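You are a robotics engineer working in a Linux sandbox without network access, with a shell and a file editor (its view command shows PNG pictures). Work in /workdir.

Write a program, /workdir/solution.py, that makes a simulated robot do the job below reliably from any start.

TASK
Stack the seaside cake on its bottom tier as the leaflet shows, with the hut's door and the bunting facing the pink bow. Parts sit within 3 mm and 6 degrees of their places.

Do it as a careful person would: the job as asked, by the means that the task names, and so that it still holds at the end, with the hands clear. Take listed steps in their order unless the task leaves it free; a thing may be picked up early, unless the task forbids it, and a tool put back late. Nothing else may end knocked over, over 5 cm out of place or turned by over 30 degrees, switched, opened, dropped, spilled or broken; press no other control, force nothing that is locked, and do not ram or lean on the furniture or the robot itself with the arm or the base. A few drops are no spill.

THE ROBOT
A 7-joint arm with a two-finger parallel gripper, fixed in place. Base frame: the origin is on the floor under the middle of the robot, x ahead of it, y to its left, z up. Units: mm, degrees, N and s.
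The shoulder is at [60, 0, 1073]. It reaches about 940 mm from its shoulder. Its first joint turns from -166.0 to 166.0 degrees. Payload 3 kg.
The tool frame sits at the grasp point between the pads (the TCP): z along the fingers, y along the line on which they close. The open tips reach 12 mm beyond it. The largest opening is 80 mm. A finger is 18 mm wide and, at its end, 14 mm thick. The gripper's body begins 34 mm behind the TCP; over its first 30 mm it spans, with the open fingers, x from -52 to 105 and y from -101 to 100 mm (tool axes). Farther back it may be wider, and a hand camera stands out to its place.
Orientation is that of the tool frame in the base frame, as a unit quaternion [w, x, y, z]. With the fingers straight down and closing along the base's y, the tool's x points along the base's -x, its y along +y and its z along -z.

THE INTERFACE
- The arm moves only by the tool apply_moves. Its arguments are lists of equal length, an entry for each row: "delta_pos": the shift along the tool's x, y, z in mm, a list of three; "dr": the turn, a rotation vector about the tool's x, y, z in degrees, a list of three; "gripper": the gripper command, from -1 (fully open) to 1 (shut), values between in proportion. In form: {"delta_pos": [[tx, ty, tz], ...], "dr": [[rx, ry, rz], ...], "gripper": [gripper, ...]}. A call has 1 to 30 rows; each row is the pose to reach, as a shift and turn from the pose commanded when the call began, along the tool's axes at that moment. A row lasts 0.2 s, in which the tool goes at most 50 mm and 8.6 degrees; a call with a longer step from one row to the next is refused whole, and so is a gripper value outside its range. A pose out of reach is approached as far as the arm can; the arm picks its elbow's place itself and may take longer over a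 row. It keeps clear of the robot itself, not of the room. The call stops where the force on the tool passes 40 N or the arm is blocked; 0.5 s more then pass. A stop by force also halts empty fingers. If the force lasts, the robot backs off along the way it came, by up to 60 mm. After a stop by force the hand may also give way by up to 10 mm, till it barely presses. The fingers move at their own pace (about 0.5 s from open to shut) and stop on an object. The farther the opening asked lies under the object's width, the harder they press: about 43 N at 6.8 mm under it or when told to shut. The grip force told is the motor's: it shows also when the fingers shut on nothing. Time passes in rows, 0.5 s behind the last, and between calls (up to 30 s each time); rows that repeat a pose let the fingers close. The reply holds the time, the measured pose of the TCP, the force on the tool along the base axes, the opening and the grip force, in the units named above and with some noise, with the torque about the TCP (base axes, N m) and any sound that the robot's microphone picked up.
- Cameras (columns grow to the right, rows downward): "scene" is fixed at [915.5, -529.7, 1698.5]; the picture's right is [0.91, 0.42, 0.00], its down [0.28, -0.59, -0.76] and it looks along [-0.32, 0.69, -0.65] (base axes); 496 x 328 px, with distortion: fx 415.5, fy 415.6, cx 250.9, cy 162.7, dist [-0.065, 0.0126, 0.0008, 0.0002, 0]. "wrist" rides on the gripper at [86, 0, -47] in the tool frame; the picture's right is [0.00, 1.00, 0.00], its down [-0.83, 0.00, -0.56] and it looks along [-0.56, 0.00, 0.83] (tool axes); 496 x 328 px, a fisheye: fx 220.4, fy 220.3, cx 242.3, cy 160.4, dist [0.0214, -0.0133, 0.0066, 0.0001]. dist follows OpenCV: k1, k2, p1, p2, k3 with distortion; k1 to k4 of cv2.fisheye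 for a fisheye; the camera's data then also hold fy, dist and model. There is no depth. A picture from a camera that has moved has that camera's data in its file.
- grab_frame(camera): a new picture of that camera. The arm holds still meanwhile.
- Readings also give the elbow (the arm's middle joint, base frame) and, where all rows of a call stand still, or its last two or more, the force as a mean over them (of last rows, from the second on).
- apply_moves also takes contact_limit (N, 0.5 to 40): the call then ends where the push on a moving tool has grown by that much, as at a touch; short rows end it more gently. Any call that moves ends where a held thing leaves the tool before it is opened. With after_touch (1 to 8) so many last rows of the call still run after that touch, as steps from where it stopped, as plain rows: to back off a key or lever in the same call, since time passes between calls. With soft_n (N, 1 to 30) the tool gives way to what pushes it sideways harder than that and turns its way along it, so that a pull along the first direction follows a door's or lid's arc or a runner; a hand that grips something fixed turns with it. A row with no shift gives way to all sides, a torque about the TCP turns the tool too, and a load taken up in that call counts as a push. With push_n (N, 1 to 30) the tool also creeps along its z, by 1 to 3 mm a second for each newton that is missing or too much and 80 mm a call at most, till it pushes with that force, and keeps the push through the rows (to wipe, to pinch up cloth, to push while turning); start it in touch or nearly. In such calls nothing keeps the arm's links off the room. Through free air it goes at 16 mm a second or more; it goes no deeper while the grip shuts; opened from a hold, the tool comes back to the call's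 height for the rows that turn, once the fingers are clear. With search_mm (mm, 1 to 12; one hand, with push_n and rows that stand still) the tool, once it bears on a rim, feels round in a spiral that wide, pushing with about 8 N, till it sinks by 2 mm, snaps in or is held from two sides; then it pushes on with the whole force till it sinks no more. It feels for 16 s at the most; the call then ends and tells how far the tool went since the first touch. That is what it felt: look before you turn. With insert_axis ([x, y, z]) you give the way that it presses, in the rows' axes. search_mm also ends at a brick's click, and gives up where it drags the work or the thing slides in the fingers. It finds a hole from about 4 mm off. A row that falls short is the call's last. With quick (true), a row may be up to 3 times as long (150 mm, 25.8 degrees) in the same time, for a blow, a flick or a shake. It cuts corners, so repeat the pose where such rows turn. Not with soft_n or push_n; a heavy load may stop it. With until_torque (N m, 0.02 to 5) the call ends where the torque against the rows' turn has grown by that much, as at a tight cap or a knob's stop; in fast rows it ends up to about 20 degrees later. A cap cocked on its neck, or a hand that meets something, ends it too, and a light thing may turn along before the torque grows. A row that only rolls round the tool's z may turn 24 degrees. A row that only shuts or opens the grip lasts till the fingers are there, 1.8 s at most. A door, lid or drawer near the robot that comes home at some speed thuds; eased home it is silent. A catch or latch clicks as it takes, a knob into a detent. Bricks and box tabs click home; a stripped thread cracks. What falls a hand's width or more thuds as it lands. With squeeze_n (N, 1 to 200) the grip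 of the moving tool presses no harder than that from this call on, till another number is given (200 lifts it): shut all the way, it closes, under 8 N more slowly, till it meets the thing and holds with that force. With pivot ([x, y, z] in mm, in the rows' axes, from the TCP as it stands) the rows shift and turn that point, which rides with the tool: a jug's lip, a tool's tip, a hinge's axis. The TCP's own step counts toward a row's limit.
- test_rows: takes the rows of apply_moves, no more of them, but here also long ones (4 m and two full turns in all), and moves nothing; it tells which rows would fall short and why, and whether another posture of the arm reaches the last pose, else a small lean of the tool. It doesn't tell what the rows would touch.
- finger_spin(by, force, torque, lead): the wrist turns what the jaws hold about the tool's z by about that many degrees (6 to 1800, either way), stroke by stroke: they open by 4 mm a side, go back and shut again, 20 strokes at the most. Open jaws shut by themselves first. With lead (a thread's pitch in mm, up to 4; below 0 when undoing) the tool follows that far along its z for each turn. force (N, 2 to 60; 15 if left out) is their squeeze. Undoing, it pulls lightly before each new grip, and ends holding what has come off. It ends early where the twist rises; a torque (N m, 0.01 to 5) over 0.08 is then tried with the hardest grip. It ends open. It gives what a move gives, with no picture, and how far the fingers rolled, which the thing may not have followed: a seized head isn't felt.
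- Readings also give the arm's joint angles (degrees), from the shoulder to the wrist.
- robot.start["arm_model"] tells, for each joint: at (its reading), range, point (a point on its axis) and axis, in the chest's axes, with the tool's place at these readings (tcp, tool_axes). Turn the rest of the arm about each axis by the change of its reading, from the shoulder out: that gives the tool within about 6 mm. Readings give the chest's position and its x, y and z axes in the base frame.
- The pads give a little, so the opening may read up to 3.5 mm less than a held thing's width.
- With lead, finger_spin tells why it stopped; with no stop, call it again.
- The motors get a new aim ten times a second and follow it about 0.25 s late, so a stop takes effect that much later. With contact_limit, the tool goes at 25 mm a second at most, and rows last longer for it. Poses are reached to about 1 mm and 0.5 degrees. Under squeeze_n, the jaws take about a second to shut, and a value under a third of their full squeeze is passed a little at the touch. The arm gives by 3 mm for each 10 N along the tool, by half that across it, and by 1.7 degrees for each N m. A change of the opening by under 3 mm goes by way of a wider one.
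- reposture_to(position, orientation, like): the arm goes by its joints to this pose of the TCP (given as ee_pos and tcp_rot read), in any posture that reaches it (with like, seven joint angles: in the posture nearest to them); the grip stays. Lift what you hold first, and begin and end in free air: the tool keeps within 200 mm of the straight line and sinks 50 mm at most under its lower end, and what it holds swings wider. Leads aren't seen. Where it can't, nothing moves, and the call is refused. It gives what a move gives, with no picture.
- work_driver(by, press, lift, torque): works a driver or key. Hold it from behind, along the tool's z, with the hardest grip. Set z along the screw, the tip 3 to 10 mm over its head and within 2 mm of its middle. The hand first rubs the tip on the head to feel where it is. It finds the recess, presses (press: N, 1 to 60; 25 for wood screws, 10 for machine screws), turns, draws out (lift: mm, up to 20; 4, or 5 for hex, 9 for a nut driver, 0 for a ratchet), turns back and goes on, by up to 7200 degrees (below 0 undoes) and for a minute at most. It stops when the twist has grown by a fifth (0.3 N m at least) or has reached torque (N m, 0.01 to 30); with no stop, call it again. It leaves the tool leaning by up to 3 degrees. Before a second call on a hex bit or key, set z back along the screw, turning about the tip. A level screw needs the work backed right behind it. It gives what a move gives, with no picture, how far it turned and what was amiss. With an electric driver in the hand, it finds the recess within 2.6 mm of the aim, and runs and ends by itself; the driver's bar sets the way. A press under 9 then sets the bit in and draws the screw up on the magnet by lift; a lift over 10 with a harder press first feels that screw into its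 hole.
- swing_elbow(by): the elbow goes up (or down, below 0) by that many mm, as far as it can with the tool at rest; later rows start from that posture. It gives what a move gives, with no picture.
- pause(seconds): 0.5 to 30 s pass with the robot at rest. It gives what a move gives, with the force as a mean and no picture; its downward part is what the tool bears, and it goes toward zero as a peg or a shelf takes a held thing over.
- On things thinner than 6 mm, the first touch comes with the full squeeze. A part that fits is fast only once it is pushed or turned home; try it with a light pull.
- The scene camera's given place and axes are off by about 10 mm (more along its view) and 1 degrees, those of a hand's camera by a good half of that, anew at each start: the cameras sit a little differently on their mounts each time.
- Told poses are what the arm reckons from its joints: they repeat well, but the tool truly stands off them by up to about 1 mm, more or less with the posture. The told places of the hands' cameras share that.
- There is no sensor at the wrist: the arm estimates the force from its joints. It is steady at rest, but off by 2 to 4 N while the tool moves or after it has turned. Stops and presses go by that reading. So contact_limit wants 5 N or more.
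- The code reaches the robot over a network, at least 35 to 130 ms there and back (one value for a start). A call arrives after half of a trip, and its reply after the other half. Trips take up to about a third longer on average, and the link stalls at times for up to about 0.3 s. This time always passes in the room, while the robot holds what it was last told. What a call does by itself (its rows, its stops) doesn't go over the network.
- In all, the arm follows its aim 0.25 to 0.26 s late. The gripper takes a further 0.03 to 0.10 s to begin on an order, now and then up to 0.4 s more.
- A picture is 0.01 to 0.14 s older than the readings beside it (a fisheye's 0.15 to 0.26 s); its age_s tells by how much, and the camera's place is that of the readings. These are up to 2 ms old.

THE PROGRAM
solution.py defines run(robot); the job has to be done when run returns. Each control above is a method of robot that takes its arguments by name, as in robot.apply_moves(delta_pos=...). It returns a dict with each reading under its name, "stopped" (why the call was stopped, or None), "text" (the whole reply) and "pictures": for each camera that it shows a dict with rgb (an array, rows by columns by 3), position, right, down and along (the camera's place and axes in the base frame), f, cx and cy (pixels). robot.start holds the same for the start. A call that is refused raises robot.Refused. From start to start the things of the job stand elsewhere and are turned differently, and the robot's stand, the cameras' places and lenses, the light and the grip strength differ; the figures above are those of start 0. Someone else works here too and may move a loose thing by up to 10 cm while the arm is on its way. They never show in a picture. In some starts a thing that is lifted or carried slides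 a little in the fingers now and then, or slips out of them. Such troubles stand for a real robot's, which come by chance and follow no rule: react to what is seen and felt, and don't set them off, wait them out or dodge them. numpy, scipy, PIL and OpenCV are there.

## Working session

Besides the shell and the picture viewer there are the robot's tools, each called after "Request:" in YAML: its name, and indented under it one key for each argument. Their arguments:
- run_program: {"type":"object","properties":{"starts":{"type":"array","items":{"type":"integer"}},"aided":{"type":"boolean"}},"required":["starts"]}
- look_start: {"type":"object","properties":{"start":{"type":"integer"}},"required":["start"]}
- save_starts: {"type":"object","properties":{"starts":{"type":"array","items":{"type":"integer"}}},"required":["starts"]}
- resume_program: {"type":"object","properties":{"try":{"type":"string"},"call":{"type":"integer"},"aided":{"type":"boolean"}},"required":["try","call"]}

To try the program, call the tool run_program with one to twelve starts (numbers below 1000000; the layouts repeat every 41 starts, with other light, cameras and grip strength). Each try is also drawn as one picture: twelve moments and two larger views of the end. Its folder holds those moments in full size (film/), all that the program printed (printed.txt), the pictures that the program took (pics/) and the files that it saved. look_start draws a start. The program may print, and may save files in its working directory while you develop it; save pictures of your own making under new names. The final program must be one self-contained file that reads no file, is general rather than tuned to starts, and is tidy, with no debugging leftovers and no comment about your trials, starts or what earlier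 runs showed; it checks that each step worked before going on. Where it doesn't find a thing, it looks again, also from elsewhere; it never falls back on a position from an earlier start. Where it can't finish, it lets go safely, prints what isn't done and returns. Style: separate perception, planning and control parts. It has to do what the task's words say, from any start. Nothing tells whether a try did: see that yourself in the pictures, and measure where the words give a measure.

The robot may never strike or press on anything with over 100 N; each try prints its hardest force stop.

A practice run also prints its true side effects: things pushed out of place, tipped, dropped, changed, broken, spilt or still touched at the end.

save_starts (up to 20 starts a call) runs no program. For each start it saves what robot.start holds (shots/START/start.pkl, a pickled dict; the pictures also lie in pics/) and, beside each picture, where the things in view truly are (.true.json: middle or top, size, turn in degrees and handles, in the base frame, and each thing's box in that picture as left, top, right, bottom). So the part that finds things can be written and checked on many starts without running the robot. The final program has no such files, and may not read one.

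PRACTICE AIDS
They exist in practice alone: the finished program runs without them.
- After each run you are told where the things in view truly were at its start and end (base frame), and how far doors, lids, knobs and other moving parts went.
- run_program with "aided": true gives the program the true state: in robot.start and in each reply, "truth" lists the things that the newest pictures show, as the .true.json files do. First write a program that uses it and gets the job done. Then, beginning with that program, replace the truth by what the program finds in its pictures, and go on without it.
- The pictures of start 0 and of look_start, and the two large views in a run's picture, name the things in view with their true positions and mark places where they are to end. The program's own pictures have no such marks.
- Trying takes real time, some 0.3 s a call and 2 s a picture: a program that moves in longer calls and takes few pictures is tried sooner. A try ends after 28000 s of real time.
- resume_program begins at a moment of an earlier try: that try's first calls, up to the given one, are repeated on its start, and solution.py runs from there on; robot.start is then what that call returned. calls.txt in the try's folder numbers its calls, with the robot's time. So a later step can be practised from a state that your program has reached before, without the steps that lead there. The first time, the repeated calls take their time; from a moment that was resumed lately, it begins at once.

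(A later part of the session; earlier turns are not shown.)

```bash
cd /workdir && sed -n 1,300p src/f_plan.py
```

```text
# ----------------------------------------------------------------------------
# Planning: postures, clearance, routes and grasps
# ----------------------------------------------------------------------------

class Kinematics:
    """The arm's joints as the robot describes them; works on stacks of postures."""

    def __init__(self, start):
        model = start["arm_model"]
        chest = shift(*start["chest position"])
        chest[:3, :3] = np.array(start["chest axes"]).T
        self.zero = np.array(model["at"])
        self.low, self.high = np.array(model["range"]).T + [[10], [-10]]
        self.low[4], self.high[4] = -110, 110  # no flipped wrist
        self.allow_straight(elbow=False, wrist=False)
        self.points = carry(chest, np.array(model["point"]))
        self.axes = unit(np.array(model["axis"]) @ chest[:3, :3].T)
        tool = shift(*model["tcp"])
        tool[:3, :3] = Rotation.from_matrix(np.array(model["tool_axes"]).T).as_matrix()
        self.tool = chest @ tool
        self.shoulder = self.points[0]

    def allow_straight(self, elbow, wrist):
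        """Sets whether these joints may be stretched all but straight."""
        self.low[3], self.low[5] = 31 if elbow else 42, -15 if wrist else 12

    def forward(self, joints):
        """Tool poses, and a point on each joint's axis and that axis."""
        count = len(joints)
        rot, pos = np.tile(np.eye(3), (count, 1, 1)), np.zeros((count, 3))
        points, axes = np.empty((count, 7, 3)), np.empty((count, 7, 3))
        angles = np.radians(joints - self.zero)[:, :, None, None]
        for i, (point, axis) in enumerate(zip(self.points, self.axes)):
            points[:, i], axes[:, i] = rot @ point + pos, rot @ axis
            cross = np.cross(np.eye(3), axis)
            rot = rot @ (np.eye(3) + np.sin(angles[:, i]) * cross + (1 - np.cos(angles[:, i])) * cross @ cross)
            pos = points[:, i] - rot @ point
        links = np.tile(np.eye(4), (count, 1, 1))
        links[:, :3, :3], links[:, :3, 3] = rot, pos
        return links @ self.tool, points, axes

    def _first_guess(self, poses):
        joints = np.tile([0.0, 15, 0, 95, 0, 70, 0], (len(poses), 1))
        joints[:, 0] = heading((poses[:, :3, 3] - 200 * poses[:, :3, 2] - self.shoulder).T)
        across = np.einsum("nij,ni->jn", self.forward(joints)[0][:, :3, :3], poses[:, :3, 0])
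        joints[:, 6] = heading(across)
        return joints

    def solve(self, poses, seeds=None):
        """Postures with the elbow up (or near the seeds), and how many degrees each has to spare."""
        joints = self._first_guess(poses) if seeds is None else np.array(seeds, float)
        free, busy = [0, 1, 3, 4, 5, 6], np.arange(len(poses))
        for _ in range(30):
            tools, points, axes = self.forward(joints[busy])
            turns = Rotation.from_matrix(poses[busy, :3, :3] @ np.swapaxes(tools[:, :3, :3], 1, 2)).as_rotvec()
            misses = np.c_[(poses[busy, :3, 3] - tools[:, :3, 3]) / 300, turns]
            slopes = np.concatenate([np.cross(axes, tools[:, None, :3, 3] - points) / 300, axes], -1)[:, free]
            steps = np.linalg.solve(slopes @ np.swapaxes(slopes, 1, 2) + 1e-3 * np.eye(6), slopes @ misses[..., None])
            steps = np.degrees(steps[..., 0])
            joints[np.ix_(busy, free)] += steps / np.maximum(1, np.abs(steps).max(1, keepdims=True) / 20)
            joints[:, 3] = np.maximum(joints[:, 3], self.low[3] - 8)
            busy = busy[np.abs(misses).max(1) > 1e-4]
            if not len(busy):
                break
        if seeds is None:
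            middle = (self.low[6] + self.high[6]) / 2
            joints[:, 6] = middle + wrap(joints[:, 6] - middle)
        spare = np.minimum(joints - self.low, self.high - joints).min(1)
        spare[busy] = -90
        return joints, spare


def shell(step, *clouds):
    """Points some step apart on the convex hull of the clouds, its corners among them."""
    hull = ConvexHull(np.vstack(clouds))
    faces = hull.points[hull.simplices]
    count = int(2 * np.ptp(hull.points, axis=0).max() / step)
    shares = np.array([(i, j, count - i - j) for i in range(count + 1) for j in range(count + 1 - i)]) / count
    points = (shares @ faces).reshape(-1, 3)
    points = points[np.argsort(-np.linalg.norm(points - points.mean(0), axis=1))]
    return points[np.unique(points // step, axis=0, return_index=True)[1]]


# The hand in the tool's frame: body, box on its back, camera, the camera's stalk, handle and wrist.
HAND_POINTS = np.vstack([
    shell(7, box((-21, 21), (-99, 99), (-34,)), box((-23, 23), (-102, 102), (-44,)),
          box((-32, 32), (-104, 104), (-100,))),
    shell(7, box((-52, -28), (-17, 17), (-84, -45))), shell(7, box((72, 108), (-16, 16), (-88, -46))),
    shell(9, box((28,), (-7, 7), (-100, -82)), box((75,), (-7, 7), (-84, -66))),
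    shell(12, box((-37, 37), (-90, 0), (-152, -108)), box((-10, 10), (104,), (-128, -100))),
    shell(12, circle(47, (0, 0, -102)), circle(47, (0, 0, -160)), circle(54, (0, 0, -175)), circle(54, (0, 0, -290)))])
FINGER_POINTS = np.vstack([shell(4, box((-9, 9), (0, 14), (-8, 12))),
                           shell(4, box((-9, 9), (6, 15), (-8,)), box((-11, 11), (12, 27), (-34, -25)))])
# The forearm from the wrist's middle, with z along it and y along the wrist's hinge.
FOREARM_OFFSET = 80.0
FOREARM_POINTS = shell(14, sphere(58, (0, 0, 0)), sphere(54, (0, FOREARM_OFFSET, 0)),
                       sphere(62, (0, 0, -250)), sphere(62, (0, 0, -340)))
MAST, MAST_ROOM = np.array([-135.0, 175.0]), 90.0  # the mast on the robot's own stand, and the berth to give it


def finger_points(opening):
    one = FINGER_POINTS + Y * opening / 2
    return np.vstack([one, one * (1, -1, 1)])


def jaw_room(width):
    """How far the jaws open to come round a part of this width."""
    return min(width + 20, 80)


class Relief:
    """How high the table and the things on it reach, over a grid round the robot."""
    CELL, CELLS = 2.0, 1200

    def __init__(self, table, things):
        self.table, self.heights = table, np.full((self.CELLS, self.CELLS), table, np.float32)
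        self._grown = {}
        for thing in things:
            for solid in thing.kind.shape.solids:
                self._add(solid, thing.pose)

    def _cells(self, points):
        return np.clip(np.rint(points[..., :2] / self.CELL).astype(int) + self.CELLS // 2, 0, self.CELLS - 1)

    def _add(self, solid, pose):
        cells = self._cells(carry(pose, solid.corners))
        window = tuple(map(slice, np.maximum(cells.min(0) - 1, 0), np.minimum(cells.max(0) + 2, self.CELLS)))
        places = (np.moveaxis(np.mgrid[window], 0, -1) - self.CELLS // 2) * self.CELL
        planes = solid.planes @ inverse(pose)
        rise = np.where(np.abs(planes[:, 2]) < 1e-4, 1e-4, planes[:, 2])
        levels = -(places @ planes[:, :2].T + planes[:, 3] - 1.0) / rise
        top, bottom = levels[..., rise > 0].min(-1), levels[..., rise < 0].max(-1)
        self.heights[window] = np.maximum(self.heights[window], np.where(top > bottom, top - 1.0, 0))

    def gaps(self, points, around=0.0):
        """How far the points are above all that stands within a distance of them."""
        if around not in self._grown:
            size = 2 * round(around / self.CELL) + 1
            self._grown[around] = cv2.dilate(self.heights, cv2.getStructuringElement(cv2.MORPH_ELLIPSE, (size, size)))
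        cells = self._cells(points)
        return points[..., 2] - self._grown[around][cells[..., 0], cells[..., 1]]


@dataclass(eq=False)
class Seat:
    """A part's place in the cake, given in the frame of the base that bears it."""
    kind: Kind
    tier: Thing
    base: Thing
    local: np.ndarray
    filled: Thing = None

    @property
    def depth(self):
        return self.kind.peg

    @property
    def pose(self):
        return nearest_turn(self.base.pose, self.tier.pose, self.base.kind.period) @ self.local

    def poses(self):
        return [self.pose @ turn(Z, angle) for angle in np.arange(0, 360, self.kind.period)]

    def holds(self, thing):
        off = difference(self.pose, nearest_turn(thing.pose, self.pose, self.kind.period))
        any_turn = self.kind in (BALL, PILLAR)
        return np.linalg.norm(off[:3]) < 4 and np.linalg.norm(off[3:5]) < 6 and (any_turn or abs(off[5]) < 5)


@dataclass(eq=False)
class Rest:
    """A place where a part can be left for a while, and how deep it sinks in there."""
    kind: Kind
    pose: np.ndarray
    depth: float
    base = None

    def poses(self):
        return [self.pose]


def leeway(seat):
    """How far above its place a part may be let go."""
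    return 1 if seat.depth else 5


def recipe(scene):
    """The leaflet's places, in the order of its steps."""
    bases = [scene.tier, *scene.all(PLATE), *scene.all(TOP_TIER)]
    return [Seat(kind, scene.tier, base, local) for base in bases for kind, local in base.kind.sockets]


def crowding(relief, shoulder, point):
    """How hard it is to work at a point: for what stands round it, and for its distance."""
    around = np.vstack([circle(radius, point) for radius in (30, 60, 90, 120)])
    heights = np.minimum(point[2] - relief.gaps(around) - relief.table, 100)
    return heights.mean() + max(0, np.linalg.norm((point - shoulder)[:2]) - 680) / 5


def free_spots(scene, thing, shoulder):
    """Places on the table with room for the thing, the easiest first."""
    relief, ticks = scene.relief(thing), np.arange(-600, 601, 40)
    spots = box(ticks, ticks, (0,)) + scene.tier.pose[:3, 3]
    edge = 100 if thing.kind in (PILLAR, TOP_TIER, PLATE) else 70
    spots = spots[(scene.beyond_table(spots) < -edge) & (relief.gaps(spots, thing.kind.shape.radius + 15) > -3)]
    return np.array(sorted(spots, key=lambda spot: crowding(relief, shoulder, spot))[:60])


def upright_rests(scene, thing, spots):
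    """Groups of rests, a group for each place, where the part can stand: on the table or in a pillar's hole."""
    kind, places = thing.kind, []
    if kind in (PLATE, TOP_TIER):
        places = [(shift(*spot), 0) for spot in spots[spread_out(spots[:30], 6)]]
    elif kind in (HUT, BALL):
        relief = scene.relief(thing)
        holes = [scene.tier.pose @ shift(x, y, TIER_TOP - kind.peg) for x, y in PILLAR_HOLES]
        places = [(hole, kind.peg) for hole in holes if relief.gaps(hole[:3, 3], 20) > -kind.peg - 3]
    return [[Rest(kind, pose @ turn(Z, angle), depth) for angle in ALL_ROUND] for pose, depth in places]


def lying_rests(thing, spots):
    """Rests at which the part lies on the table, on the side that is lowest now."""
    flat = swing(thing.pose[:3, :3] @ nearest_rest(thing.kind, thing.pose), Z) @ shift(*-thing.middle) @ thing.pose
    flat = shift(z=-carry(flat, thing.kind.shape.corners)[:, 2].min()) @ flat
    return [Rest(thing.kind, shift(*spot) @ turn(Z, angle) @ flat, 0) for spot in spots for angle in range(0, 360, 30)]


def holds_from_above(thing, table):
    """The thing's grips that keep the hand above it and off the table, each with its whole cost; cheapest first."""
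    kind = thing.kind
    spin = turn(Z, heading(thing.pose[2, :2]) if kind in ROUND and thing.tilt > 3 else 0)
    if kind is BALL:
        spin = spin @ shift(z=BALL_MIDDLE) @ turn(Y, thing.tilt) @ shift(z=-BALL_MIDDLE)
    offered = FALLEN_ARCH_GRIPS if thing.flat else kind.grips
    holds = spin @ np.array([grip.pose for grip in offered])
    tools, leans = thing.pose @ holds, angle_between(holds[:, :3, 2], -Z)
    askew = np.abs(holds[:, 2, 1]) * (kind is BALL)  # a finger would near the ball's stick
    costs = [grip.cost for grip in offered] + leans / 10 + 20 * np.abs(tools[:, 2, 1]) + 10 * askew
    usable = (tools[:, 2, 2] < -0.3) & (askew < 0.6) & (carry(tools, HAND_POINTS[::9])[..., 2].min(1) > table + 5)
    return [Grip(holds[i], offered[i].width, costs[i]) for i in np.argsort(costs) if usable[i]]


def keeps_off(frames, body, relief, margin):
    """At which of the frames the body's points stay a margin away from everything."""
    free = np.ones(len(frames), bool)
    for stride in (45, 9, 1):
        free[free] = relief.gaps(carry(frames[free], body[::stride]), max(margin, 4)).min(1, initial=np.inf) > margin
    return free


def hand_clear(tools, relief, opening, margin):
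    free = keeps_off(tools, finger_points(opening), relief, margin / 2 if margin < 20 else margin)
    free[free] = keeps_off(tools[free], HAND_POINTS, relief, margin)
    return free


def room_to_let_go(tool, relief, width):
    """Whether the hand touches nothing as it opens at this pose and draws back."""
    tools = np.array([tool @ shift(z=-back) for back in (0, 15, 30, 45)])
    return relief.gaps(carry(tools, np.vstack([HAND_POINTS, finger_points(width + 10)]))).min() > 0


def shoves(scene, thing, relief):
    """Shifts along which the thing can slide without meeting anything; none if it is in a hole or up on the cake."""
    shape, found = thing.kind.shape, []
    points = carry(thing.pose, shape.skin - 3 * shape.skin_normals)  # shrunk, for it may touch its neighbours
    if np.percentile(relief.gaps(points), 2) < -8 or points[:, 2].min() > scene.table + 40:
        return found
    for angle, length in itertools.product(ALL_ROUND, (20, 40, 70, 105, 140)):
        shove = length * turn(Z, angle)[:3, 0]
        passed = np.linspace(points, points + shove, length // 10 + 1)
        if relief.gaps(passed[1:]).min() > -3 and scene.beyond_table(passed[-1]).max() < -18 \
                and scene.beyond_table((thing.middle + shove)[None])[0] < -45:
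            found.append(shove)
    return found


def pushers(thing, shove):
    """Poses from which the shut fingers can give the thing that shove, and how unwelcome each is."""
    points, way = carry(thing.pose, thing.kind.shape.skin) - thing.middle, unit(shove)
    across, floor, starts, costs = np.cross(Z, way), points[:, 2].min(), [], []
    asides = np.array([0, -0.3, 0.3, -0.6, 0.6]) * thing.kind.shape.radius
    for height, aside in itertools.product((3,) if thing.flat else (4, 14, 30, 68), asides):
        met = points[(np.abs(points @ across - aside) < 10) & (points[:, 2] > floor + height + 3 * (not thing.flat))]
        along = np.sort(met @ way)
        for rear in along[np.diff(along, prepend=-np.inf) > 35] if len(met) > 3 else []:
            starts.append(thing.middle + (rear - 19) * way + aside * across + (floor + height + 12) * Z)
            costs.append(height / 10 + abs(aside) / 3)
    attitudes = box(ALL_ROUND, range(-60, 61, 15), (0, -15, 15))
    tools = np.array([tool_pose((0, 0, (abs(lean) + 2 * abs(roll)) / 12), azimuth, lean) @ turn(X, roll)
                      for azimuth, lean, roll in attitudes])
    tools = np.array([shift(*start) @ tools for start in starts]).reshape(-1, 4, 4)
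    return tools, np.add.outer(costs, np.abs(attitudes[:, 1:]).sum(1) / 10).ravel()


def draggers(thing, relief, shoulder):
    """Poses from which the shut fingers can be pressed on the thing's level top, and how unwelcome each is."""
    inwards, spots, costs = unit((shoulder - thing.middle) * (1, 1, 0)), [], []
```

```bash
cd /workdir && sed -n 301,530p src/f_plan.py; cat src/g_arm.py
```

```text
    for share in (0, 0.15, 0.3, 0.4, 0.48, 0.56):
        patch = circle(5, thing.middle + share * thing.kind.shape.radius * inwards, 8)
        heights = patch[:, 2] - relief.gaps(patch)
        if np.ptp(heights) < 3 and 10 < heights.min() - relief.table < 70:
            spots.append((*patch.mean(0)[:2], heights.max() + 5))
            costs.append(20 * share)  # pressed near its edge, the thing tips and jams
    attitudes = box(heading(inwards) + np.arange(-60, 61, 15), range(0, 73, 4), (0,))
    tools = np.array([tool_pose((0, 0, 0), azimuth, -lean) @ shift(9, 0, -12) for azimuth, lean, _ in attitudes])
    tools = np.array([shift(*spot) @ tools for spot in spots]).reshape(-1, 4, 4)
    return tools, np.add.outer(costs, attitudes[:, 1] / 10).ravel()


class Planner:
    APPROACH, EASY_REACH = 70.0, 890.0

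    def __init__(self, start):
        self.kinematics = Kinematics(start)

    def mast_gaps(self, joints):
        tools, points, _ = self.kinematics.forward(joints)
        body = np.hstack([carry(tools, HAND_POINTS[::40]), np.linspace(points[:, 3], points[:, 4], 8, axis=1)])
        return np.linalg.norm(body[..., :2] - MAST, axis=-1).min(1)

    def way_round_mast(self, joints):
        """Runs of postures that get the forearm off the mast; from behind it: swung away, stretched, brought round."""
        _, (points,), (axes,) = self.kinematics.forward(joints[None])
        elbow, forearm = points[3], points[4] + FOREARM_OFFSET * axes[5]
        if not heading(forearm - elbow) > heading(MAST - elbow[:2]) > 0:
            near = self.mast_gaps(joints[None])[0] < MAST_ROOM + 30
            return [self._between(joints, joints - (12, 0, 0, 0, 0, 0, 0))] if near else []
        away = joints + (30, 0, 0, -20, 0, 0, 0)
        stations = np.array([joints, away, (*away[:3], 50, *away[4:]), (away[0], -40, 0, 50, 0, 30, away[6]),
                             (45, -20, 0, 125, 0, 70, 45)])
        return [self._between(start, goal) for start, goal in zip(stations, stations[1:])]

    def clear(self, joints, relief, opening, margin, load=None, mast_room=MAST_ROOM):
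        """Which postures keep the hand, its load and the forearm a margin away from everything."""
        tools, points, axes = self.kinematics.forward(joints)
        forearms = np.tile(np.eye(4), (len(joints), 1, 1))
        forearms[:, :3] = np.stack([np.cross(axes[:, 5], axes[:, 4]), axes[:, 5], axes[:, 4], points[:, 4]], -1)
        free = hand_clear(tools, relief, opening, margin) & keeps_off(forearms, FOREARM_POINTS, relief, max(margin, 12))
        free &= self.mast_gaps(joints) > mast_room
        return free if load is None else free & keeps_off(tools, load, relief, margin)

    def rate(self, poses, relief, opening, moves=()):
        """A cost for working at each pose; infinite where it can't be done.

        moves: pairs of a motion in the base frame and one in the tool's that must be possible from there too.
        """
        costs, live = np.full(len(poses), np.inf), np.flatnonzero(hand_clear(poses, relief, opening, 4))
        if not len(live):
            return costs
        joints, spare = self.kinematics.solve(poses[live])
        for before, after in [(np.eye(4), np.eye(4)), *moves]:
            live, joints, spare = live[spare > 0], joints[spare > 0], spare[spare > 0]
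            if not len(live):
                return costs
            moved, left = self.kinematics.solve(before @ poses[live] @ after, joints)
            spare = np.where(self.clear(moved, relief, opening, 4), np.minimum(spare, left), -90)
        tight = sum(~self.clear(joints, relief, opening, margin) * 1.5 for margin in (8, 14))
        costs[live] = np.where(spare > 0, tight + np.maximum(0, 20 - spare) / 8, np.inf)
        return costs

    def viewpoint(self, poses, costs, relief):
        """The cheapest of these poses that is in reach and in free air, or None."""
        joints, spare = self.kinematics.solve(poses)
        costs = np.where((spare > 3) & self.clear(joints, relief, 80, 24), costs, np.inf)
        return poses[costs.argmin()] if np.isfinite(costs.min()) else None

    def overview(self, azimuth, reach, height, lean, relief):
        """A pose near the wished one, which is given by its azimuth, distance and height from the shoulder."""
        changes = box(range(-12, 13, 4), (0, 60, 120), (0, 60, 120))
        poses = [tool_pose(self.kinematics.shoulder + out * turn(Z, aside)[:3, 0] + up * Z, aside, lean)
                 for aside, out, up in changes + (azimuth, reach, height)]
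        return self.viewpoint(np.array(poses), np.abs(changes) @ (1 / 4, 1 / 50, 1 / 50), relief)

    def close_view(self, mount, target, wish, relief, screens):
        """A pose from which the camera has a clear sight of the target, near a wished (azimuth, lean, distance)."""
        changes = box(range(-60, 61, 12), range(-24, 25, 12), (0, 40, 90, 160))
        poses = np.array([tool_pose((0, 0, 0), azimuth, lean) for azimuth, lean, _ in changes + wish])
        cameras, distances = poses @ mount, changes[:, 2:] + wish[2]
        eyes = target - distances * cameras[:, :3, 2]
        poses[:, :3, 3] = eyes - cameras[:, :3, 3]
        hidden = np.mean([screens.gaps(np.linspace(target, eyes, 30)[3:], room).min(0) < 0 for room in (4, 16)], 0)
        return self.viewpoint(poses, np.abs(changes) @ (1 / 12, 1 / 12, 1 / 40) + 6 * hidden, relief)

    def placings(self, holds, seats, relief, width):
        """For each hold (the tool's pose in the part's frame): the least cost of seating it, the seat and the pose."""
        kind = seats[0].kind
        options = [(seat, pose) for seat in seats for pose in seat.poses()]
        tools = shift(z=leeway(seats[0])) @ np.array([pose for _, pose in options])[None] @ holds[:, None]
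        moves = [(np.eye(4), shift(z=-45)), (shift(z=seats[0].depth + 30), np.eye(4))]
        if kind is PLATE and seats[0].base:
            moves += [(seats[0].pose @ turn(Z, angle) @ inverse(seats[0].pose), np.eye(4)) for angle in (-45, 45)]
        costs = self.rate(tools.reshape(-1, 4, 4), relief, width + 10, moves).reshape(len(holds), -1)
        if seats[0].base:
            costs -= [np.linalg.norm(pose[:3, 3] - self.kinematics.shoulder) / 30 for _, pose in options]
            costs += 7 * np.maximum(-holds[:, 2, :1] - 0.3, 0)  # a camera under the hand can't look into the hole
        if kind is ARCH:  # it looks alike from behind, but keeps its front if it can
            costs[:, 1:] += 30
        return [(row.min(), *options[row.argmin()]) for row in costs]

    def takings(self, grips, poses, relief):
        """The cost of taking a part with each grip (columns) from each of the poses (rows)."""
        costs, widths = np.zeros((len(poses), len(grips))), np.array([grip.width for grip in grips])
        moves = [(np.eye(4), shift(z=-self.APPROACH)), (shift(z=45), np.eye(4))]
        for width in set(widths):
            tools = np.array(poses)[:, None] @ np.array([grip.pose for grip in grips if grip.width == width])
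            rated = self.rate(tools.reshape(-1, 4, 4), relief, jaw_room(width), moves)
            costs[:, widths == width] = rated.reshape(len(poses), -1)
        return costs + [grip.cost for grip in grips]

    def grasps(self, thing, relief):
        """The grips with which the thing can be taken, cheapest first."""
        grips = holds_from_above(thing, relief.table)
        costs = self.takings(grips, [thing.pose], relief)[0]
        return [Grip(grips[i].pose, grips[i].width, costs[i]) for i in np.argsort(costs) if np.isfinite(costs[i])]

    def grasp_for(self, grips, seats, relief):
        """The best of the grips that also serves to seat the part, or None."""
        size = max(2, 600 // sum(len(seat.poses()) for seat in seats))
        for batch in (grips[first:first + size] for first in range(0, len(grips), size)):
            holds, width = np.array([grip.pose for grip in batch]), max(grip.width for grip in batch)
            rated = self.placings(holds, seats, relief, width)
            totals = [grip.cost + cost for grip, (cost, _, _) in zip(batch, rated)]
            if np.isfinite(min(totals)):
                return batch[np.argmin(totals)]
        return None

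    def transfer(self, scene, thing, seats):
        """A grip for the thing (or None), and the groups of places to try with it, one after another.

        Where no grip serves for the seats, it serves for a rest from which they are one or two more grips away.
        """
        kind, relief = thing.kind, scene.relief(thing)
        self.kinematics.allow_straight(elbow=False, wrist=thing.flat)  # it can only be seated with the hand leant far out
        if not self.grasps(thing, relief) and np.linalg.norm(thing.middle - self.kinematics.shoulder) > self.EASY_REACH:
            self.kinematics.allow_straight(elbow=True, wrist=True)
        grips, spots = self.grasps(thing, relief), free_spots(scene, thing, self.kinematics.shoulder)
        back = [Rest(kind, thing.pose, max(0, -relief.gaps(carry(thing.pose, kind.shape.corners)).min()))]
        stands = upright_rests(scene, thing, spots)
        lying = self._handiest(lying_rests(thing, spots), relief) if grips and thing.tilt > 45 else []
        goals = []
        for group in [seats, *stands, *lying] if grips else []:
            grip = self.grasp_for(grips, group, relief)
            if grip or group in stands:
                onward = group is seats or self._leads_to(goals, group[0], relief)
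                if grip and onward:
                    return grip, [group, back, *stands, *lying]
                goals += [group] * onward
            goals = goals or [seats]
        return None, []

    def _handiest(self, rests, relief):
        """Those lying rests, each as a group, from which the part can best be taken so as to stand it up."""
        probes = holds_from_above(Thing(rests[0].kind, rests[0].pose), relief.table)[:32:4]
        costs = self.takings(probes, [rest.pose for rest in rests], relief).min(1)
        return [[rests[i]] for i in np.argsort(costs, kind="stable")[:60] if np.isfinite(costs[i])]

    def _leads_to(self, goals, rest, relief):
        grips = self.grasps(Thing(rest.kind, rest.pose), relief)
        return any(self.grasp_for(grips, goal, relief) for goal in goals)

    def rake(self, scene, thing):
        """A stroke of the shut fingers that brings a thing into the open or into reach, or None.

        It is given by its start, its shift, and whether the fingers bear on the thing's top rather than push its side.
        """
        others, everything, shoulder = scene.relief(thing), scene.relief(), self.kinematics.shoulder
        grips, distance = holds_from_above(thing, scene.table), np.linalg.norm(thing.middle - shoulder)
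        options = [shove for shove in shoves(scene, thing, others)
                   if np.linalg.norm(thing.middle + shove - shoulder) < max(self.EASY_REACH, distance - 10)]
        if not options:
            return None
        rolls = thing.kind in ROUND and thing.tilt > 45
        takings = self.takings(grips[::len(grips) // 80 + 1], [shift(*shove) @ thing.pose for shove in options], others)
        costs = -8 * np.log(np.isfinite(takings).mean(1) + 0.002)
        costs += [crowding(others, shoulder, thing.middle + shove) + np.linalg.norm(shove) / 30
                  + 8 * rolls * np.linalg.norm(np.cross(thing.pose[:3, 2], unit(shove))) for shove in options]
        drags = [draggers(thing, everything, shoulder)] if distance > self.EASY_REACH - 50 and not rolls else []
        for shove in np.array(options)[np.argsort(costs)]:
            for starts in [pushers(thing, shove), *drags]:
                on_top = any(starts is drag for drag in drags)
                stroke = shove if on_top else shove + 7 * unit(shove)
                start = self._best_start(*starts, stroke, everything, others)
                if start is not None:
                    return start, stroke, on_top
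        return None

    def _best_start(self, tools, costs, stroke, everything, others):
        """The cheapest of these poses that the hand can be lowered to and make the stroke from, or None."""
        usable = hand_clear(shift(*stroke) @ tools, others, 0, 4)
        tools, costs = tools[usable], costs[usable]
        costs += self.rate(tools, everything, 0, [(shift(z=45), np.eye(4))])
        tools, costs = tools[np.isfinite(costs)], costs[np.isfinite(costs)]
        moves = [(shift(*stroke * share), np.eye(4)) for share in (0.25, 0.5, 0.75, 1)]
        costs += self.rate(tools, others, 0, [*moves, (shift(*stroke + 45 * Z), np.eye(4))])
        return tools[costs.argmin()] if np.isfinite(costs).any() else None

    def route(self, start, goal, relief, opening, load=None):
        """Postures from start to goal that rise as far as is needed to pass over things; None if there is no way."""
        def free(postures, margin):
            return self.clear(postures, relief, opening, margin, load, mast_room)

        mast_room = min(MAST_ROOM, self.mast_gaps(np.array([start, goal])).min() - 15)
        pairs = itertools.product(self._exits(start, free), self._exits(goal, free))
        for (_, first), (_, second) in sorted(pairs, key=lambda pair: pair[0][0] + pair[1][0]):
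            middle = self._between(first, second)
            if free(middle, 20).all():
                return np.vstack([self._between(start, first), middle[1:], self._between(second, goal)[1:]])
        return None

    def _exits(self, joints, free):
        """Postures in free air above a posture, each with its distance."""
        tool = self.kinematics.forward(joints[None])[0][0]
        inwards = unit((self.kinematics.shoulder - tool[:3, 3]) * (1, 1, 0))
        rises, pulls = (0, 25, 50, 80, 120, 170, 230, 300), (0, 0.3, 0.8)
        offsets = np.unique([rise * (Z + pull * inwards) for rise in rises for pull in pulls], axis=0)
        raised, spare = self.kinematics.solve(np.array([shift(*offset) @ tool for offset in offsets]),
                                              np.tile(joints, (len(offsets), 1)))
        usable = (spare > min(0, spare[np.argmin(offsets[:, 2])]) - 4) & free(raised, 20)
        return [(np.linalg.norm(offset), posture) for offset, posture in zip(offsets[usable], raised[usable])
                if not offset[:2].any() or free(self._between(joints, posture)[1:], 8).all()]

    def _between(self, start, goal):
        """Postures along a straight way of the joints, some 20 mm or 4 degrees of the tool apart."""
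        tools = self.kinematics.forward(np.linspace(start, goal, 9))[0]
        steps = np.array([difference(a, b) for a, b in zip(tools, tools[1:])])
        longest = max(np.linalg.norm(steps[:, :3], axis=1).max() / 22, np.linalg.norm(steps[:, 3:], axis=1).max() / 4)
        return np.linspace(start, goal, int(np.ceil(8 * longest - 0.01)) + 1)


# ----------------------------------------------------------------------------
# Control: the arm and its gripper
# ----------------------------------------------------------------------------

class Setback(Exception):
    """A step did not work; it may be tried again after a new look."""


class Arm:
    """Sends absolute poses as rows, and keeps track of the pose that the robot was last told."""
    ROWS, WIDEST, SQUEEZE = 30, 80.0, 20.0

    def __init__(self, robot):
        self.robot, self.reading = robot, robot.start
        self.aim, self.asked_opening = self.pose, self.WIDEST

    @property
    def pose(self):
        w, *vector = self.reading["tcp_rot"]
        pose = shift(*self.reading["ee_pos"])
        pose[:3, :3] = Rotation.from_quat([*vector, w]).as_matrix()
        return pose

    @property
    def joints(self):
        return np.array(self.reading["joint angles"], float)

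    @property
    def opening(self):
        return self.reading["gripper_width"]

    @property
    def stopped(self):
        return self.reading["stopped"]

    @property
    def empty(self):
        return self.opening < 1

    def follow(self, poses, **options):
        """Runs through the poses, a row each; tells whether it got to the end."""
        for first in range(0, len(poses), self.ROWS):
            chunk = poses[first:first + self.ROWS]
            rows = np.array([difference(self.aim, pose) for pose in chunk])
            try:
                self.reading = self.robot.apply_moves(
                    delta_pos=rows[:, :3].tolist(), dr=rows[:, 3:].tolist(),
                    gripper=[1 - 2 * self.asked_opening / self.WIDEST] * len(rows), **options)
            except self.robot.Refused as refusal:
                raise Setback(f"a move was refused: {refusal}") from refusal
            cut_short = self.stopped or any("out of reach" in key for key in self.reading)
            self.aim = self.pose if cut_short else chunk[-1]
            if cut_short:
                return False
        return True

    def slide(self, target, step=20.0, settle=0, **options):
        """Moves in a straight line, by so many mm a row, and rests there for some rows."""
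        way = difference(self.aim, target)
        count = int(max(np.linalg.norm(way[:3]) / step, np.linalg.norm(way[3:]) / min(8, step))) + 1
        poses = [self.aim @ nudge(way * k / count) for k in range(1, count + 1)]
        return self.follow(poses + [target] * settle, **options)

    def take_posture(self, target, joints):
        """Goes to the pose in the posture nearest to these joints; tells whether it is there."""
        x, y, z, w = Rotation.from_matrix(target[:3, :3]).as_quat()
        with suppress(self.robot.Refused):
            self.reading = self.robot.reposture_to(position=target[:3, 3].tolist(), orientation=[w, x, y, z],
                                                   like=joints.tolist())
        there = np.abs(difference(self.pose, target)).max() < 4
        self.aim = target if there else self.pose
        return there

    def line_up(self, target, point, tolerance):
        """Hops on the spot until a point that rides with the tool is level with where the target puts it."""
        wanted, slips = carry(target, point[None])[0], []
        for _ in range(7):
            aim = shift(*-np.mean(slips, axis=0)) @ target if slips else target
            if not self.follow([shift(z=3) @ aim, aim, aim]):
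                return False
            reached = carry(self.pose, point[None])[0]
            if np.linalg.norm((reached - wanted)[:2]) < tolerance:
                break
            slips.append((reached - carry(aim, point[None])[0]) * (1, 1, 0))
        return True

    def press(self, depth, force):
        """Goes straight down, by this depth at most, until it meets the force, and eases off; tells if it met it."""
        top = self.aim
        met = not self.slide(shift(z=-depth) @ top, 2, contact_limit=force)
        relaxed = shift(z=self.pose[2, 3] - top[2, 3]) @ top
        if not met:
            self.slide(relaxed, 6)
        self.aim = relaxed
        return met

    def set_jaws(self, opening):
        """Opens or shuts the fingers and waits till they are there, or at rest on something."""
        self.asked_opening = min(opening, self.WIDEST)
        for rows in (2 if opening else 5, 3, 5, 5, 5):
            before = self.opening
            self.follow([self.aim] * rows, squeeze_n=self.SQUEEZE)
            if abs(self.opening - self.asked_opening) < 1.5 or abs(self.opening - before) < 0.7:
                break

    def picture(self):
        return self.robot.grab_frame(camera="wrist")["pictures"]["wrist"]
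```

```bash
cd /workdir && cat src/h_job.py
```

```text
# ----------------------------------------------------------------------------
# Control: travelling and looking
# ----------------------------------------------------------------------------

class Pilot:
    """Takes the hand, and what it holds, from place to place, and keeps the scene up to date."""
    STOCK = [TOP_TIER, FOAM, RACK, PILLAR, PILLAR, PILLAR, PILLAR, PLATE, LEAFLET, ARCH, HUT, BALL]
    # Overviews: azimuth from the tier's, distance and height from the shoulder, and lean.
    SWEEPS = [[(-28, 420, 60, 0), (0, 420, 70, 12), (28, 420, 60, -8)],
              [(42, 600, 10, -6), (14, 640, 20, -6), (-14, 640, 20, -6), (-42, 600, 10, -6)],
              [(-45, 480, -90, 0), (-22, 480, -90, 0), (0, 400, -60, -10), (22, 480, -90, 0), (45, 480, -90, 0)]]
    # Looks at the tier that tell how the camera sits: azimuth from the tier's, lean, distance.
    GAUGING = [(95, 0, 200), (45, -24, 230), (0, 18, 220), (-45, -24, 280), (-95, 0, 200)]

    def __init__(self, robot):
        self.arm, self.planner, self.optics = Arm(robot), Planner(robot.start), Optics()
        self.shoulder = self.planner.kinematics.shoulder
        self.first_view = View(robot.start["pictures"]["wrist"], self.arm.pose, self.arm.opening, self.optics)
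        self.fixed_camera = robot.start["pictures"]["scene"]
        self.scene, self.held, self.in_hand = None, None, None

    def azimuth(self, point):
        return heading(point - self.shoulder)

    def relief(self):
        """What the hand must stay above; until the table has been seen, that is all below the shoulder."""
        if self.scene is None or any(thing.pose is None for thing in self.scene.all(LEAFLET)):
            return Relief(self.shoulder[2] - 60, [])
        return self.scene.relief(self.held)

    def check_hold(self):
        """Keeps a held part's pose up to date, and notices when it has left the fingers."""
        if self.held:
            self.held.pose = self.arm.pose @ self.in_hand
            if self.arm.empty:
                lost, self.held = self.held, None
                lost.pose = None
                raise Setback(f"the {lost.kind.name} slipped out of the fingers")

    def slide(self, target, step, settle=0, **options):
        arrived = self.arm.slide(target, step, settle, **options)
        self.check_hold()
        if not arrived:
            raise Setback(f"the arm was stopped: {self.arm.stopped}")

    def travel(self, target):
        arm, kinematics = self.arm, self.planner.kinematics
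        (start,), _ = kinematics.solve(arm.aim[None], arm.joints[None])
        (goal,), _ = kinematics.solve(target[None])
        load = carry(self.in_hand, self.held.kind.shape.skin) if self.held else None
        way = self.planner.route(start, goal, self.relief(), arm.opening, load)
        if way is None:
            raise Setback("there is no clear way for the arm")
        arm.follow([*kinematics.forward(way)[0][2:-1:2], target])
        self.check_hold()
        arrived = not arm.stopped and arm.take_posture(target, goal)
        self.check_hold()
        if not arrived:
            raise Setback(f"the arm didn't arrive: {arm.stopped}")

    def unhook(self):
        for postures in self.planner.way_round_mast(self.arm.joints):
            poses = self.planner.kinematics.forward(postures)[0]
            if not (self.arm.follow(poses[1:]) and self.arm.take_posture(poses[-1], postures[-1])):
                raise Setback("the arm didn't get round the mast")

    def snap(self):
        self.slide(self.arm.aim, 1)
        return View(self.arm.picture(), self.arm.pose, self.arm.opening, self.optics)

    def visit(self, poses):
        """A view from each of the poses that there is, beginning at the nearer end."""
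        poses, views = [pose for pose in poses if pose is not None], []
        ways = [np.linalg.norm(difference(self.arm.aim, pose) * (1, 1, 1, 5, 5, 5)) for pose in poses]
        for pose in poses if ways[:1] <= ways[-1:] else poses[::-1]:
            self.travel(pose)
            views.append(self.snap())
        return views

    def overviews(self, azimuth, stations):
        relief = self.relief()
        return self.visit([self.planner.overview(azimuth + aside, *rest, relief) for aside, *rest in stations])

    def close_views(self, target, wishes, ignoring=None):
        mount, relief = inverse(self.first_view.tool) @ self.first_view.pose, self.relief()
        sight = relief if ignoring is None else self.scene.relief(ignoring)
        azimuth = self.azimuth(target)
        return self.visit([self.planner.close_view(mount, target, (azimuth + aside, *rest), relief, sight)
                           for aside, *rest in wishes])

    def first_sight_of_tier(self):
        """The tier's rough pose; the search for it begins where the fixed camera is aimed."""
        eye, along = np.array(self.fixed_camera["position"]), np.array(self.fixed_camera["along"])
        start = self.azimuth(eye + along * (self.shoulder[2] - 300 - eye[2]) / along[2])
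        pose = tier_from_holes(self.first_view)
        for aside, reach in itertools.product((0, -30, 30, -70, 70), (420, 560)):
            if pose is None:
                pose = next(map(tier_from_holes, self.overviews(start + aside, [(0, reach, 60, 0)])), None)
        if pose is None:
            raise Setback("the bottom tier is nowhere to be seen")
        return pose

    def gauge(self, views):
        """Learns the camera's seat and colour cast from views of the bare tier; returns the tier's pose."""
        pairs = [(view, pose) for view in views if (pose := tier_from_holes(view)) is not None]
        if len(pairs) < 3:
            raise Setback("the bottom tier wasn't seen well enough")
        views, sightings = zip(*pairs)
        self.optics.cast = colour_cast(views, sightings)
        pose, scatter = calibrate(views, sightings)
        if scatter > 1:
            raise Setback("the views of the bottom tier disagree")
        return tier_front(views, pose)

    def survey(self):
        """Finds the tier, the table and everything on it, and gauges the camera."""
        self.scene = None
        self.unhook()
        views = self.overviews(self.azimuth(self.first_sight_of_tier()[:3, 3]), self.SWEEPS[0])
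        tier = self.gauge(views)
        scene = self.scene = Scene(tier, table_outline(views, tier))
        scene.things += [Thing(kind) for kind in self.STOCK]
        self.find_missing(views, needed=[LEAFLET])
        close = self.close_views(tier[:3, 3] + TIER_TOP * Z, self.GAUGING)
        better = self.gauge(close + views)
        scene.table = better[2, 3]
        for thing in scene.present():
            thing.pose = shift(*(better - tier)[:3, 3]) @ thing.pose
        scene.tier.pose = better
        for thing in scene.present(scene.tier):
            thing.pose = scene.refined(thing, views + close, thing.pose)
            if scene.support(thing, views + close) < 0.65:
                scene.locate(thing, views + close)
        self.find_missing(views + close)

    def find_missing(self, views=(), needed=PARTS):
        """Looks in the views for things whose place isn't known, and from elsewhere for those of the needed kinds."""
        scene, sweeps = self.scene, iter(self.SWEEPS)
        while True:
            for thing in scene.things:
                if thing.pose is None and views:
                    scene.locate(thing, views)
            missing = [thing.kind.name for thing in scene.things if thing.pose is None and thing.kind in needed]
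            if not missing:
                return
            stations = next(sweeps, None)
            if stations is None:
                raise Setback(f"the {missing[0]} is nowhere to be seen")
            views = self.overviews(self.azimuth(scene.tier.middle), stations)

    def watch(self, things, views):
        """Looks anew for those of the things that the views show to have been moved."""
        moved = [thing for thing in things if thing.pose is not None and self.scene.gone_from(thing, views)]
        for thing in moved:
            thing.pose = None
        if moved:
            self.find_missing(views)
            raise Setback(f"the {moved[0].kind.name} isn't where it was")

    def inspect(self, thing, loose):
        """Measures a thing's pose from two sides, with an eye on the other loose things."""
        distance = 150 + thing.kind.shape.radius
        views = self.close_views(thing.middle, [(aside, 0, distance) for aside in (45, -45)], thing)
        self.watch(loose, views)
        if not views or not self.scene.locate(thing, views):
            thing.pose = None
            raise Setback(f"the {thing.kind.name} isn't where it was")


# ----------------------------------------------------------------------------
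# Control: the job
# ----------------------------------------------------------------------------

class Builder:
    ROUNDS, PATIENCE = 40, 5
    # Sideways offsets in the tool's axes for one try after another at a close fit.
    PECKS = [(0, 0), (0, 0), (0.8, 0), (-0.8, 0), (0, 0.7), (0, -0.7), (1.6, 0), (-1.6, 0),
             (0.9, 0.9), (-0.9, -0.9), (0.9, -0.9), (-0.9, 0.9), (2.4, 0), (-2.4, 0)]

    def __init__(self, robot):
        self.pilot = Pilot(robot)
        self.arm, self.planner = self.pilot.arm, self.pilot.planner
        self.seats, self.places = [], []
        self.turns, self.pressed_home, self.doubted = Counter(), set(), set()

    @property
    def scene(self):
        return self.pilot.scene

    def loose(self):
        placed = [seat.filled for seat in self.seats]
        return [thing for thing in self.scene.things if thing.kind not in (TIER, LEAFLET) and thing not in placed]

    def riders(self, base):
        return [seat.filled for seat in self.seats if seat.filled and seat.pose[2, 3] > base.pose[2, 3] + 5]

    def build(self):
        """Works through the leaflet; returns the names of the parts that aren't in their places."""
        setbacks, unsure = Counter(), False
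        for _ in range(self.ROUNDS):
            try:
                if not self.seats:
                    self.pilot.survey()
                    self.seats = recipe(self.scene)
                elif unsure or not self.open_seats():
                    self.review()
                    if not self.open_seats():
                        break
                else:
                    self.fill(self.open_seats())
                unsure = False
            except Setback as setback:
                print(f"Setback: {setback}.")
                setbacks[str(setback)] += 1
                unsure = not unsure
                if setbacks[str(setback)] == self.PATIENCE:
                    break
        self.stand_down()
        return [seat.kind.name for seat in self.seats if not seat.filled] if self.seats else ["whole cake"]

    def open_seats(self):
        """The seats of the leaflet's first step that isn't done."""
        seats = [seat for seat in self.seats if not seat.filled]
        return [seat for seat in seats if seat.kind is seats[0].kind]

    def review(self):
        """Looks the cake over from two sides; what no longer seems to sit in its place counts as loose again."""
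        pilot, scene = self.pilot, self.scene
        filled = [seat for seat in self.seats if seat.filled]
        if not pilot.held:
            self.arm.set_jaws(self.arm.WIDEST)
        height = max([TIER_TOP] + [seat.pose[2, 3] - scene.table for seat in filled])
        views = pilot.close_views(scene.tier.pose[:3, 3] + height * Z, [(aside, 6, 300) for aside in (40, -40)])
        scene.remeasure(scene.tier, self.riders(scene.tier), views)
        if scene.in_doubt(scene.tier, views) and not scene.follow_tier(self.riders(scene.tier), views):
            raise Setback("the bottom tier isn't where it was")
        for seat in filled:
            if not pilot.held and scene.in_doubt(seat.filled, views):
                print(f"The {seat.kind.name} seems to have left its place.")
                seat.filled = None
        pilot.find_missing(views, needed=())

    def stand_down(self):
        """Puts down what is still held and takes the hand well clear."""
        pilot, arm = self.pilot, self.arm
        with suppress(Setback):
            if pilot.held:
                any(map(self.place, self.places[1:]))
        with suppress(Setback):
            if pilot.held:
                arm.press(arm.aim[2, 3] - self.scene.table, 8)
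                self.let_go()
            if self.scene:
                pilot.overviews(pilot.azimuth(self.scene.tier.middle), [(-30, 380, 110, 0)])

    def next_part(self, kind):
        """The loose part to take next: one that has strayed, else the nearest; one that gives trouble has to wait."""
        def order(thing):
            tidy = thing.tilt < 10 and thing.pose[2, 3] < self.scene.table + 10
            return self.turns[thing] // 3, tidy, np.linalg.norm(thing.middle - self.pilot.shoulder)

        thing = min((thing for thing in self.loose() if thing.kind is kind), key=order)
        self.turns[thing] += 1
        return thing

    def fill(self, seats):
        """Brings a part to one of these seats, or to a rest if it has to be gripped anew first."""
        pilot, scene, kind = self.pilot, self.scene, seats[0].kind
        if not pilot.held:
            self.arm.set_jaws(self.arm.WIDEST)
            pilot.find_missing()
            thing = self.next_part(kind)
            pilot.inspect(thing, self.loose())
            for seat in seats:  # whether the plate's hidden pegs are in can't be seen, only felt
                if seat.holds(thing) and (kind is not PLATE or thing in self.pressed_home):
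                    seat.filled = thing
                    return
            grip, self.places = self.planner.transfer(scene, thing, seats)
            if grip is None:
                return self.rake(thing)
            self.pick(thing, grip)
        if not self.place(self.places[0]):
            put_down = any(map(self.place, self.places[1:]))
            raise Setback(f"the {kind.name} {'had to be put back' if put_down else 'cannot be put down as it is held'}")

    def rake(self, thing):
        """Shoves or drags a part that can't be gripped where it is to a better place."""
        pilot, arm = self.pilot, self.arm
        plan = self.planner.rake(self.scene, thing)
        if plan is None:
            raise Setback(f"there is no way to take hold of the {thing.kind.name}")
        start, stroke, on_top = plan
        arm.set_jaws(0)
        pilot.travel(shift(z=45) @ start)
        pilot.slide(start, 5, contact_limit=8)
        if (on_top or thing.flat) and arm.press(12 if on_top else 8, 9):
            pilot.slide(shift(z=-1.5 if on_top else 1.5) @ arm.aim, 1)
        arm.slide(shift(*stroke) @ arm.aim, 2 if on_top else 4, contact_limit=18 if on_top else 9)
        if not on_top:
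            arm.slide(shift(*-6 * unit(stroke)) @ arm.aim, 4)
        thing.pose = shift(*(arm.aim - start)[:2, 3]) @ thing.pose
        pilot.slide(shift(z=45) @ arm.aim, 8)

    def pick(self, thing, grip):
        pilot, arm, scene = self.pilot, self.arm, self.scene
        pilot.travel(thing.pose @ grip.pose @ shift(z=-Planner.APPROACH))
        arm.set_jaws(jaw_room(grip.width))
        views = [pilot.snap()]
        pilot.watch(self.loose(), views)
        pose = scene.fitted(thing, views, (1, 1, 0.3, 0.3, 0.3, 0.5))
        if scene.support(thing, views, pose) < 0.45 or np.linalg.norm((pose - thing.pose)[:3, 3]) > 3:
            raise Setback(f"the {thing.kind.name} isn't where it was")
        thing.pose, above = pose, arm.aim
        planned = pose @ grip.pose
        try:
            pilot.slide(planned, 5, 1, contact_limit=8)
            if thing.flat:
                propped = scene.relief(thing).gaps(carry(planned, finger_points(grip.width + 4))).min() > 7
                arm.press(3 if propped else 9, 9)
            arm.set_jaws(0)
            if arm.empty or abs(arm.opening - grip.width) > 5:
                raise Setback(f"the fingers didn't close on the {thing.kind.name}")
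        except Setback:
            arm.set_jaws(jaw_room(grip.width))
            arm.slide(above, 12)
            raise
        pilot.held = thing
        self.pressed_home.discard(thing)
        pilot.in_hand = nudge(difference(arm.pose, planned) * (1, 0, 1, 0, 1, 0)) @ inverse(grip.pose)
        pilot.slide(shift(z=40) @ arm.aim, 8)

    def sight(self, seat):
        """Measures the held part and its base in one picture."""
        pilot, scene, thing = self.pilot, self.scene, self.pilot.held
        view = pilot.snap()
        thing.pose = scene.in_fingers(thing, view)
        pilot.in_hand = inverse(view.tool) @ thing.pose
        if seat.base and thing.kind is not PLATE:
            scene.remeasure(seat.base, self.riders(seat.base), [view])
            support = max(scene.support(base, [view]) for base in (seat.base, scene.tier))
            if support < 0.35 and scene.shown(scene.tier, [view]) > 40 and seat not in self.doubted:
                self.doubted.add(seat)  # after the review that follows, touch decides
                raise Setback(f"the {seat.base.kind.name} doesn't seem to be where it was")

    def feel_for_pegs(self, goal):
        """Turns the plate's goal so that its hidden pegs meet the pillars.

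        Half a scallop from the right turn the pegs land on the pillars' rims; farther off they pass them by.
        """
        def lands(angle):
            tool = goal @ turn(Z, angle * PLATE.period) @ inverse(self.pilot.in_hand)
            self.pilot.slide(shift(z=PLATE.peg + 6) @ tool, 6)
            landed = self.arm.press(PLATE.peg + 3, 6)
            self.pilot.slide(shift(z=PLATE.peg + 6) @ tool, 6)
            return landed

        scallops = {(True, True): 0, (True, False): -1, (False, True): 1, (False, False): 2}[lands(-0.5), lands(0.5)]
        if scallops and not lands(1.5 * np.sign(scallops)):
            raise Setback("the plate's pegs weren't felt on the pillars")
        return goal @ turn(Z, scallops * PLATE.period)

    def place(self, seats):
        """Lowers the held part into one of the seats and lets go; tells whether that could be done."""
        pilot, arm, thing = self.pilot, self.arm, self.pilot.held
        kind = thing.kind
        (cost, seat, goal), = self.planner.placings(inverse(pilot.in_hand)[None], seats, pilot.relief(), arm.opening)
        if not np.isfinite(cost):
            return False
        spin, depth = inverse(seat.pose) @ goal, seat.depth

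        def tool_for(height, aside=(0, 0)):
            tool = shift(z=depth + height) @ seat.pose @ spin @ inverse(pilot.in_hand)
            return shift(*(aside[0] * np.cross(tool[:3, 1], -Z) + aside[1] * tool[:3, 1])) @ tool

        def look_from(height, aside=(0, 0)):
            pilot.slide(tool_for(height, aside), 6)
            self.sight(seat)
            if not room_to_let_go(tool_for(leeway(seat) - depth), pilot.relief(), arm.opening):
                pilot.slide(shift(z=20) @ arm.aim, 6)
                raise Setback(f"the {kind.name} has shifted in the fingers")

        pilot.travel(tool_for(28))
        look_from(28)
        for attempt, peck in enumerate(self.PECKS):
            look_from(10, (0, 8 * (kind is ARCH)))
            if kind is PLATE and seat.base and attempt == 0:
                spin = inverse(seat.pose) @ self.feel_for_pegs(seat.pose @ spin)
            pilot.slide(tool_for(7, peck), 5)
            arm.line_up(tool_for(3, peck), pilot.in_hand[:3, 3], 0.3 if depth else 2)
            pilot.check_hold()
            arm.press(depth + 8, 12 if depth and kind is not ARCH else 8)
            pilot.check_hold()
            if thing.pose[2, 3] - seat.pose[2, 3] < (2.5 if depth else 5):
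                if kind is ARCH and seat.base:
                    self.lean_inwards(seat)
                self.let_go()
                if seat.base:
                    self.pressed_home.add(thing)
                    self.confirm(thing, seat, seat.pose @ spin)
                return True
            pilot.slide(shift(z=seat.pose[2, 3] + depth + 8 - thing.pose[2, 3]) @ arm.aim, 5)
        return False

    def lean_inwards(self, seat):
        """The arch tips to one side in its holes; this picks the side that is towards the cake's middle."""
        aside = (inverse(seat.pose) @ seat.tier.pose)[1, 3]
        lean = turn(X, np.clip(-2 * aside, -ARCH_PLAY / 2, ARCH_PLAY / 2))
        self.pilot.slide(seat.pose @ lean @ inverse(seat.pose) @ self.arm.aim, 2)

    def let_go(self):
        self.arm.set_jaws(self.arm.opening + 12)
        self.pilot.held = None
        self.pilot.slide(shift(z=3) @ self.arm.aim, 3)
        self.pilot.slide(self.arm.aim @ shift(z=-47), 8)

    def confirm(self, thing, seat, expected):
        """Looks whether the part that was let go sits in its seat."""
        views = [self.pilot.snap()]
        if thing.kind is ARCH:
            expected = self.scene.leant(thing, views, expected)
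        tilt = 1 if thing.kind is ARCH else 0.05
        thing.pose = self.scene.fitted(thing, views, (1, 1, 0.05, tilt, 0.05, 2), expected, frame=seat.pose)
        if self.scene.support(thing, views) < 0.45 or not seat.holds(thing):
            raise Setback(f"the {thing.kind.name} doesn't sit in its place")
        seat.filled = thing


def run(robot):
    undone = Builder(robot).build()
    print(f"Not done: {', '.join(undone)}." if undone else "The cake is stacked.")
```

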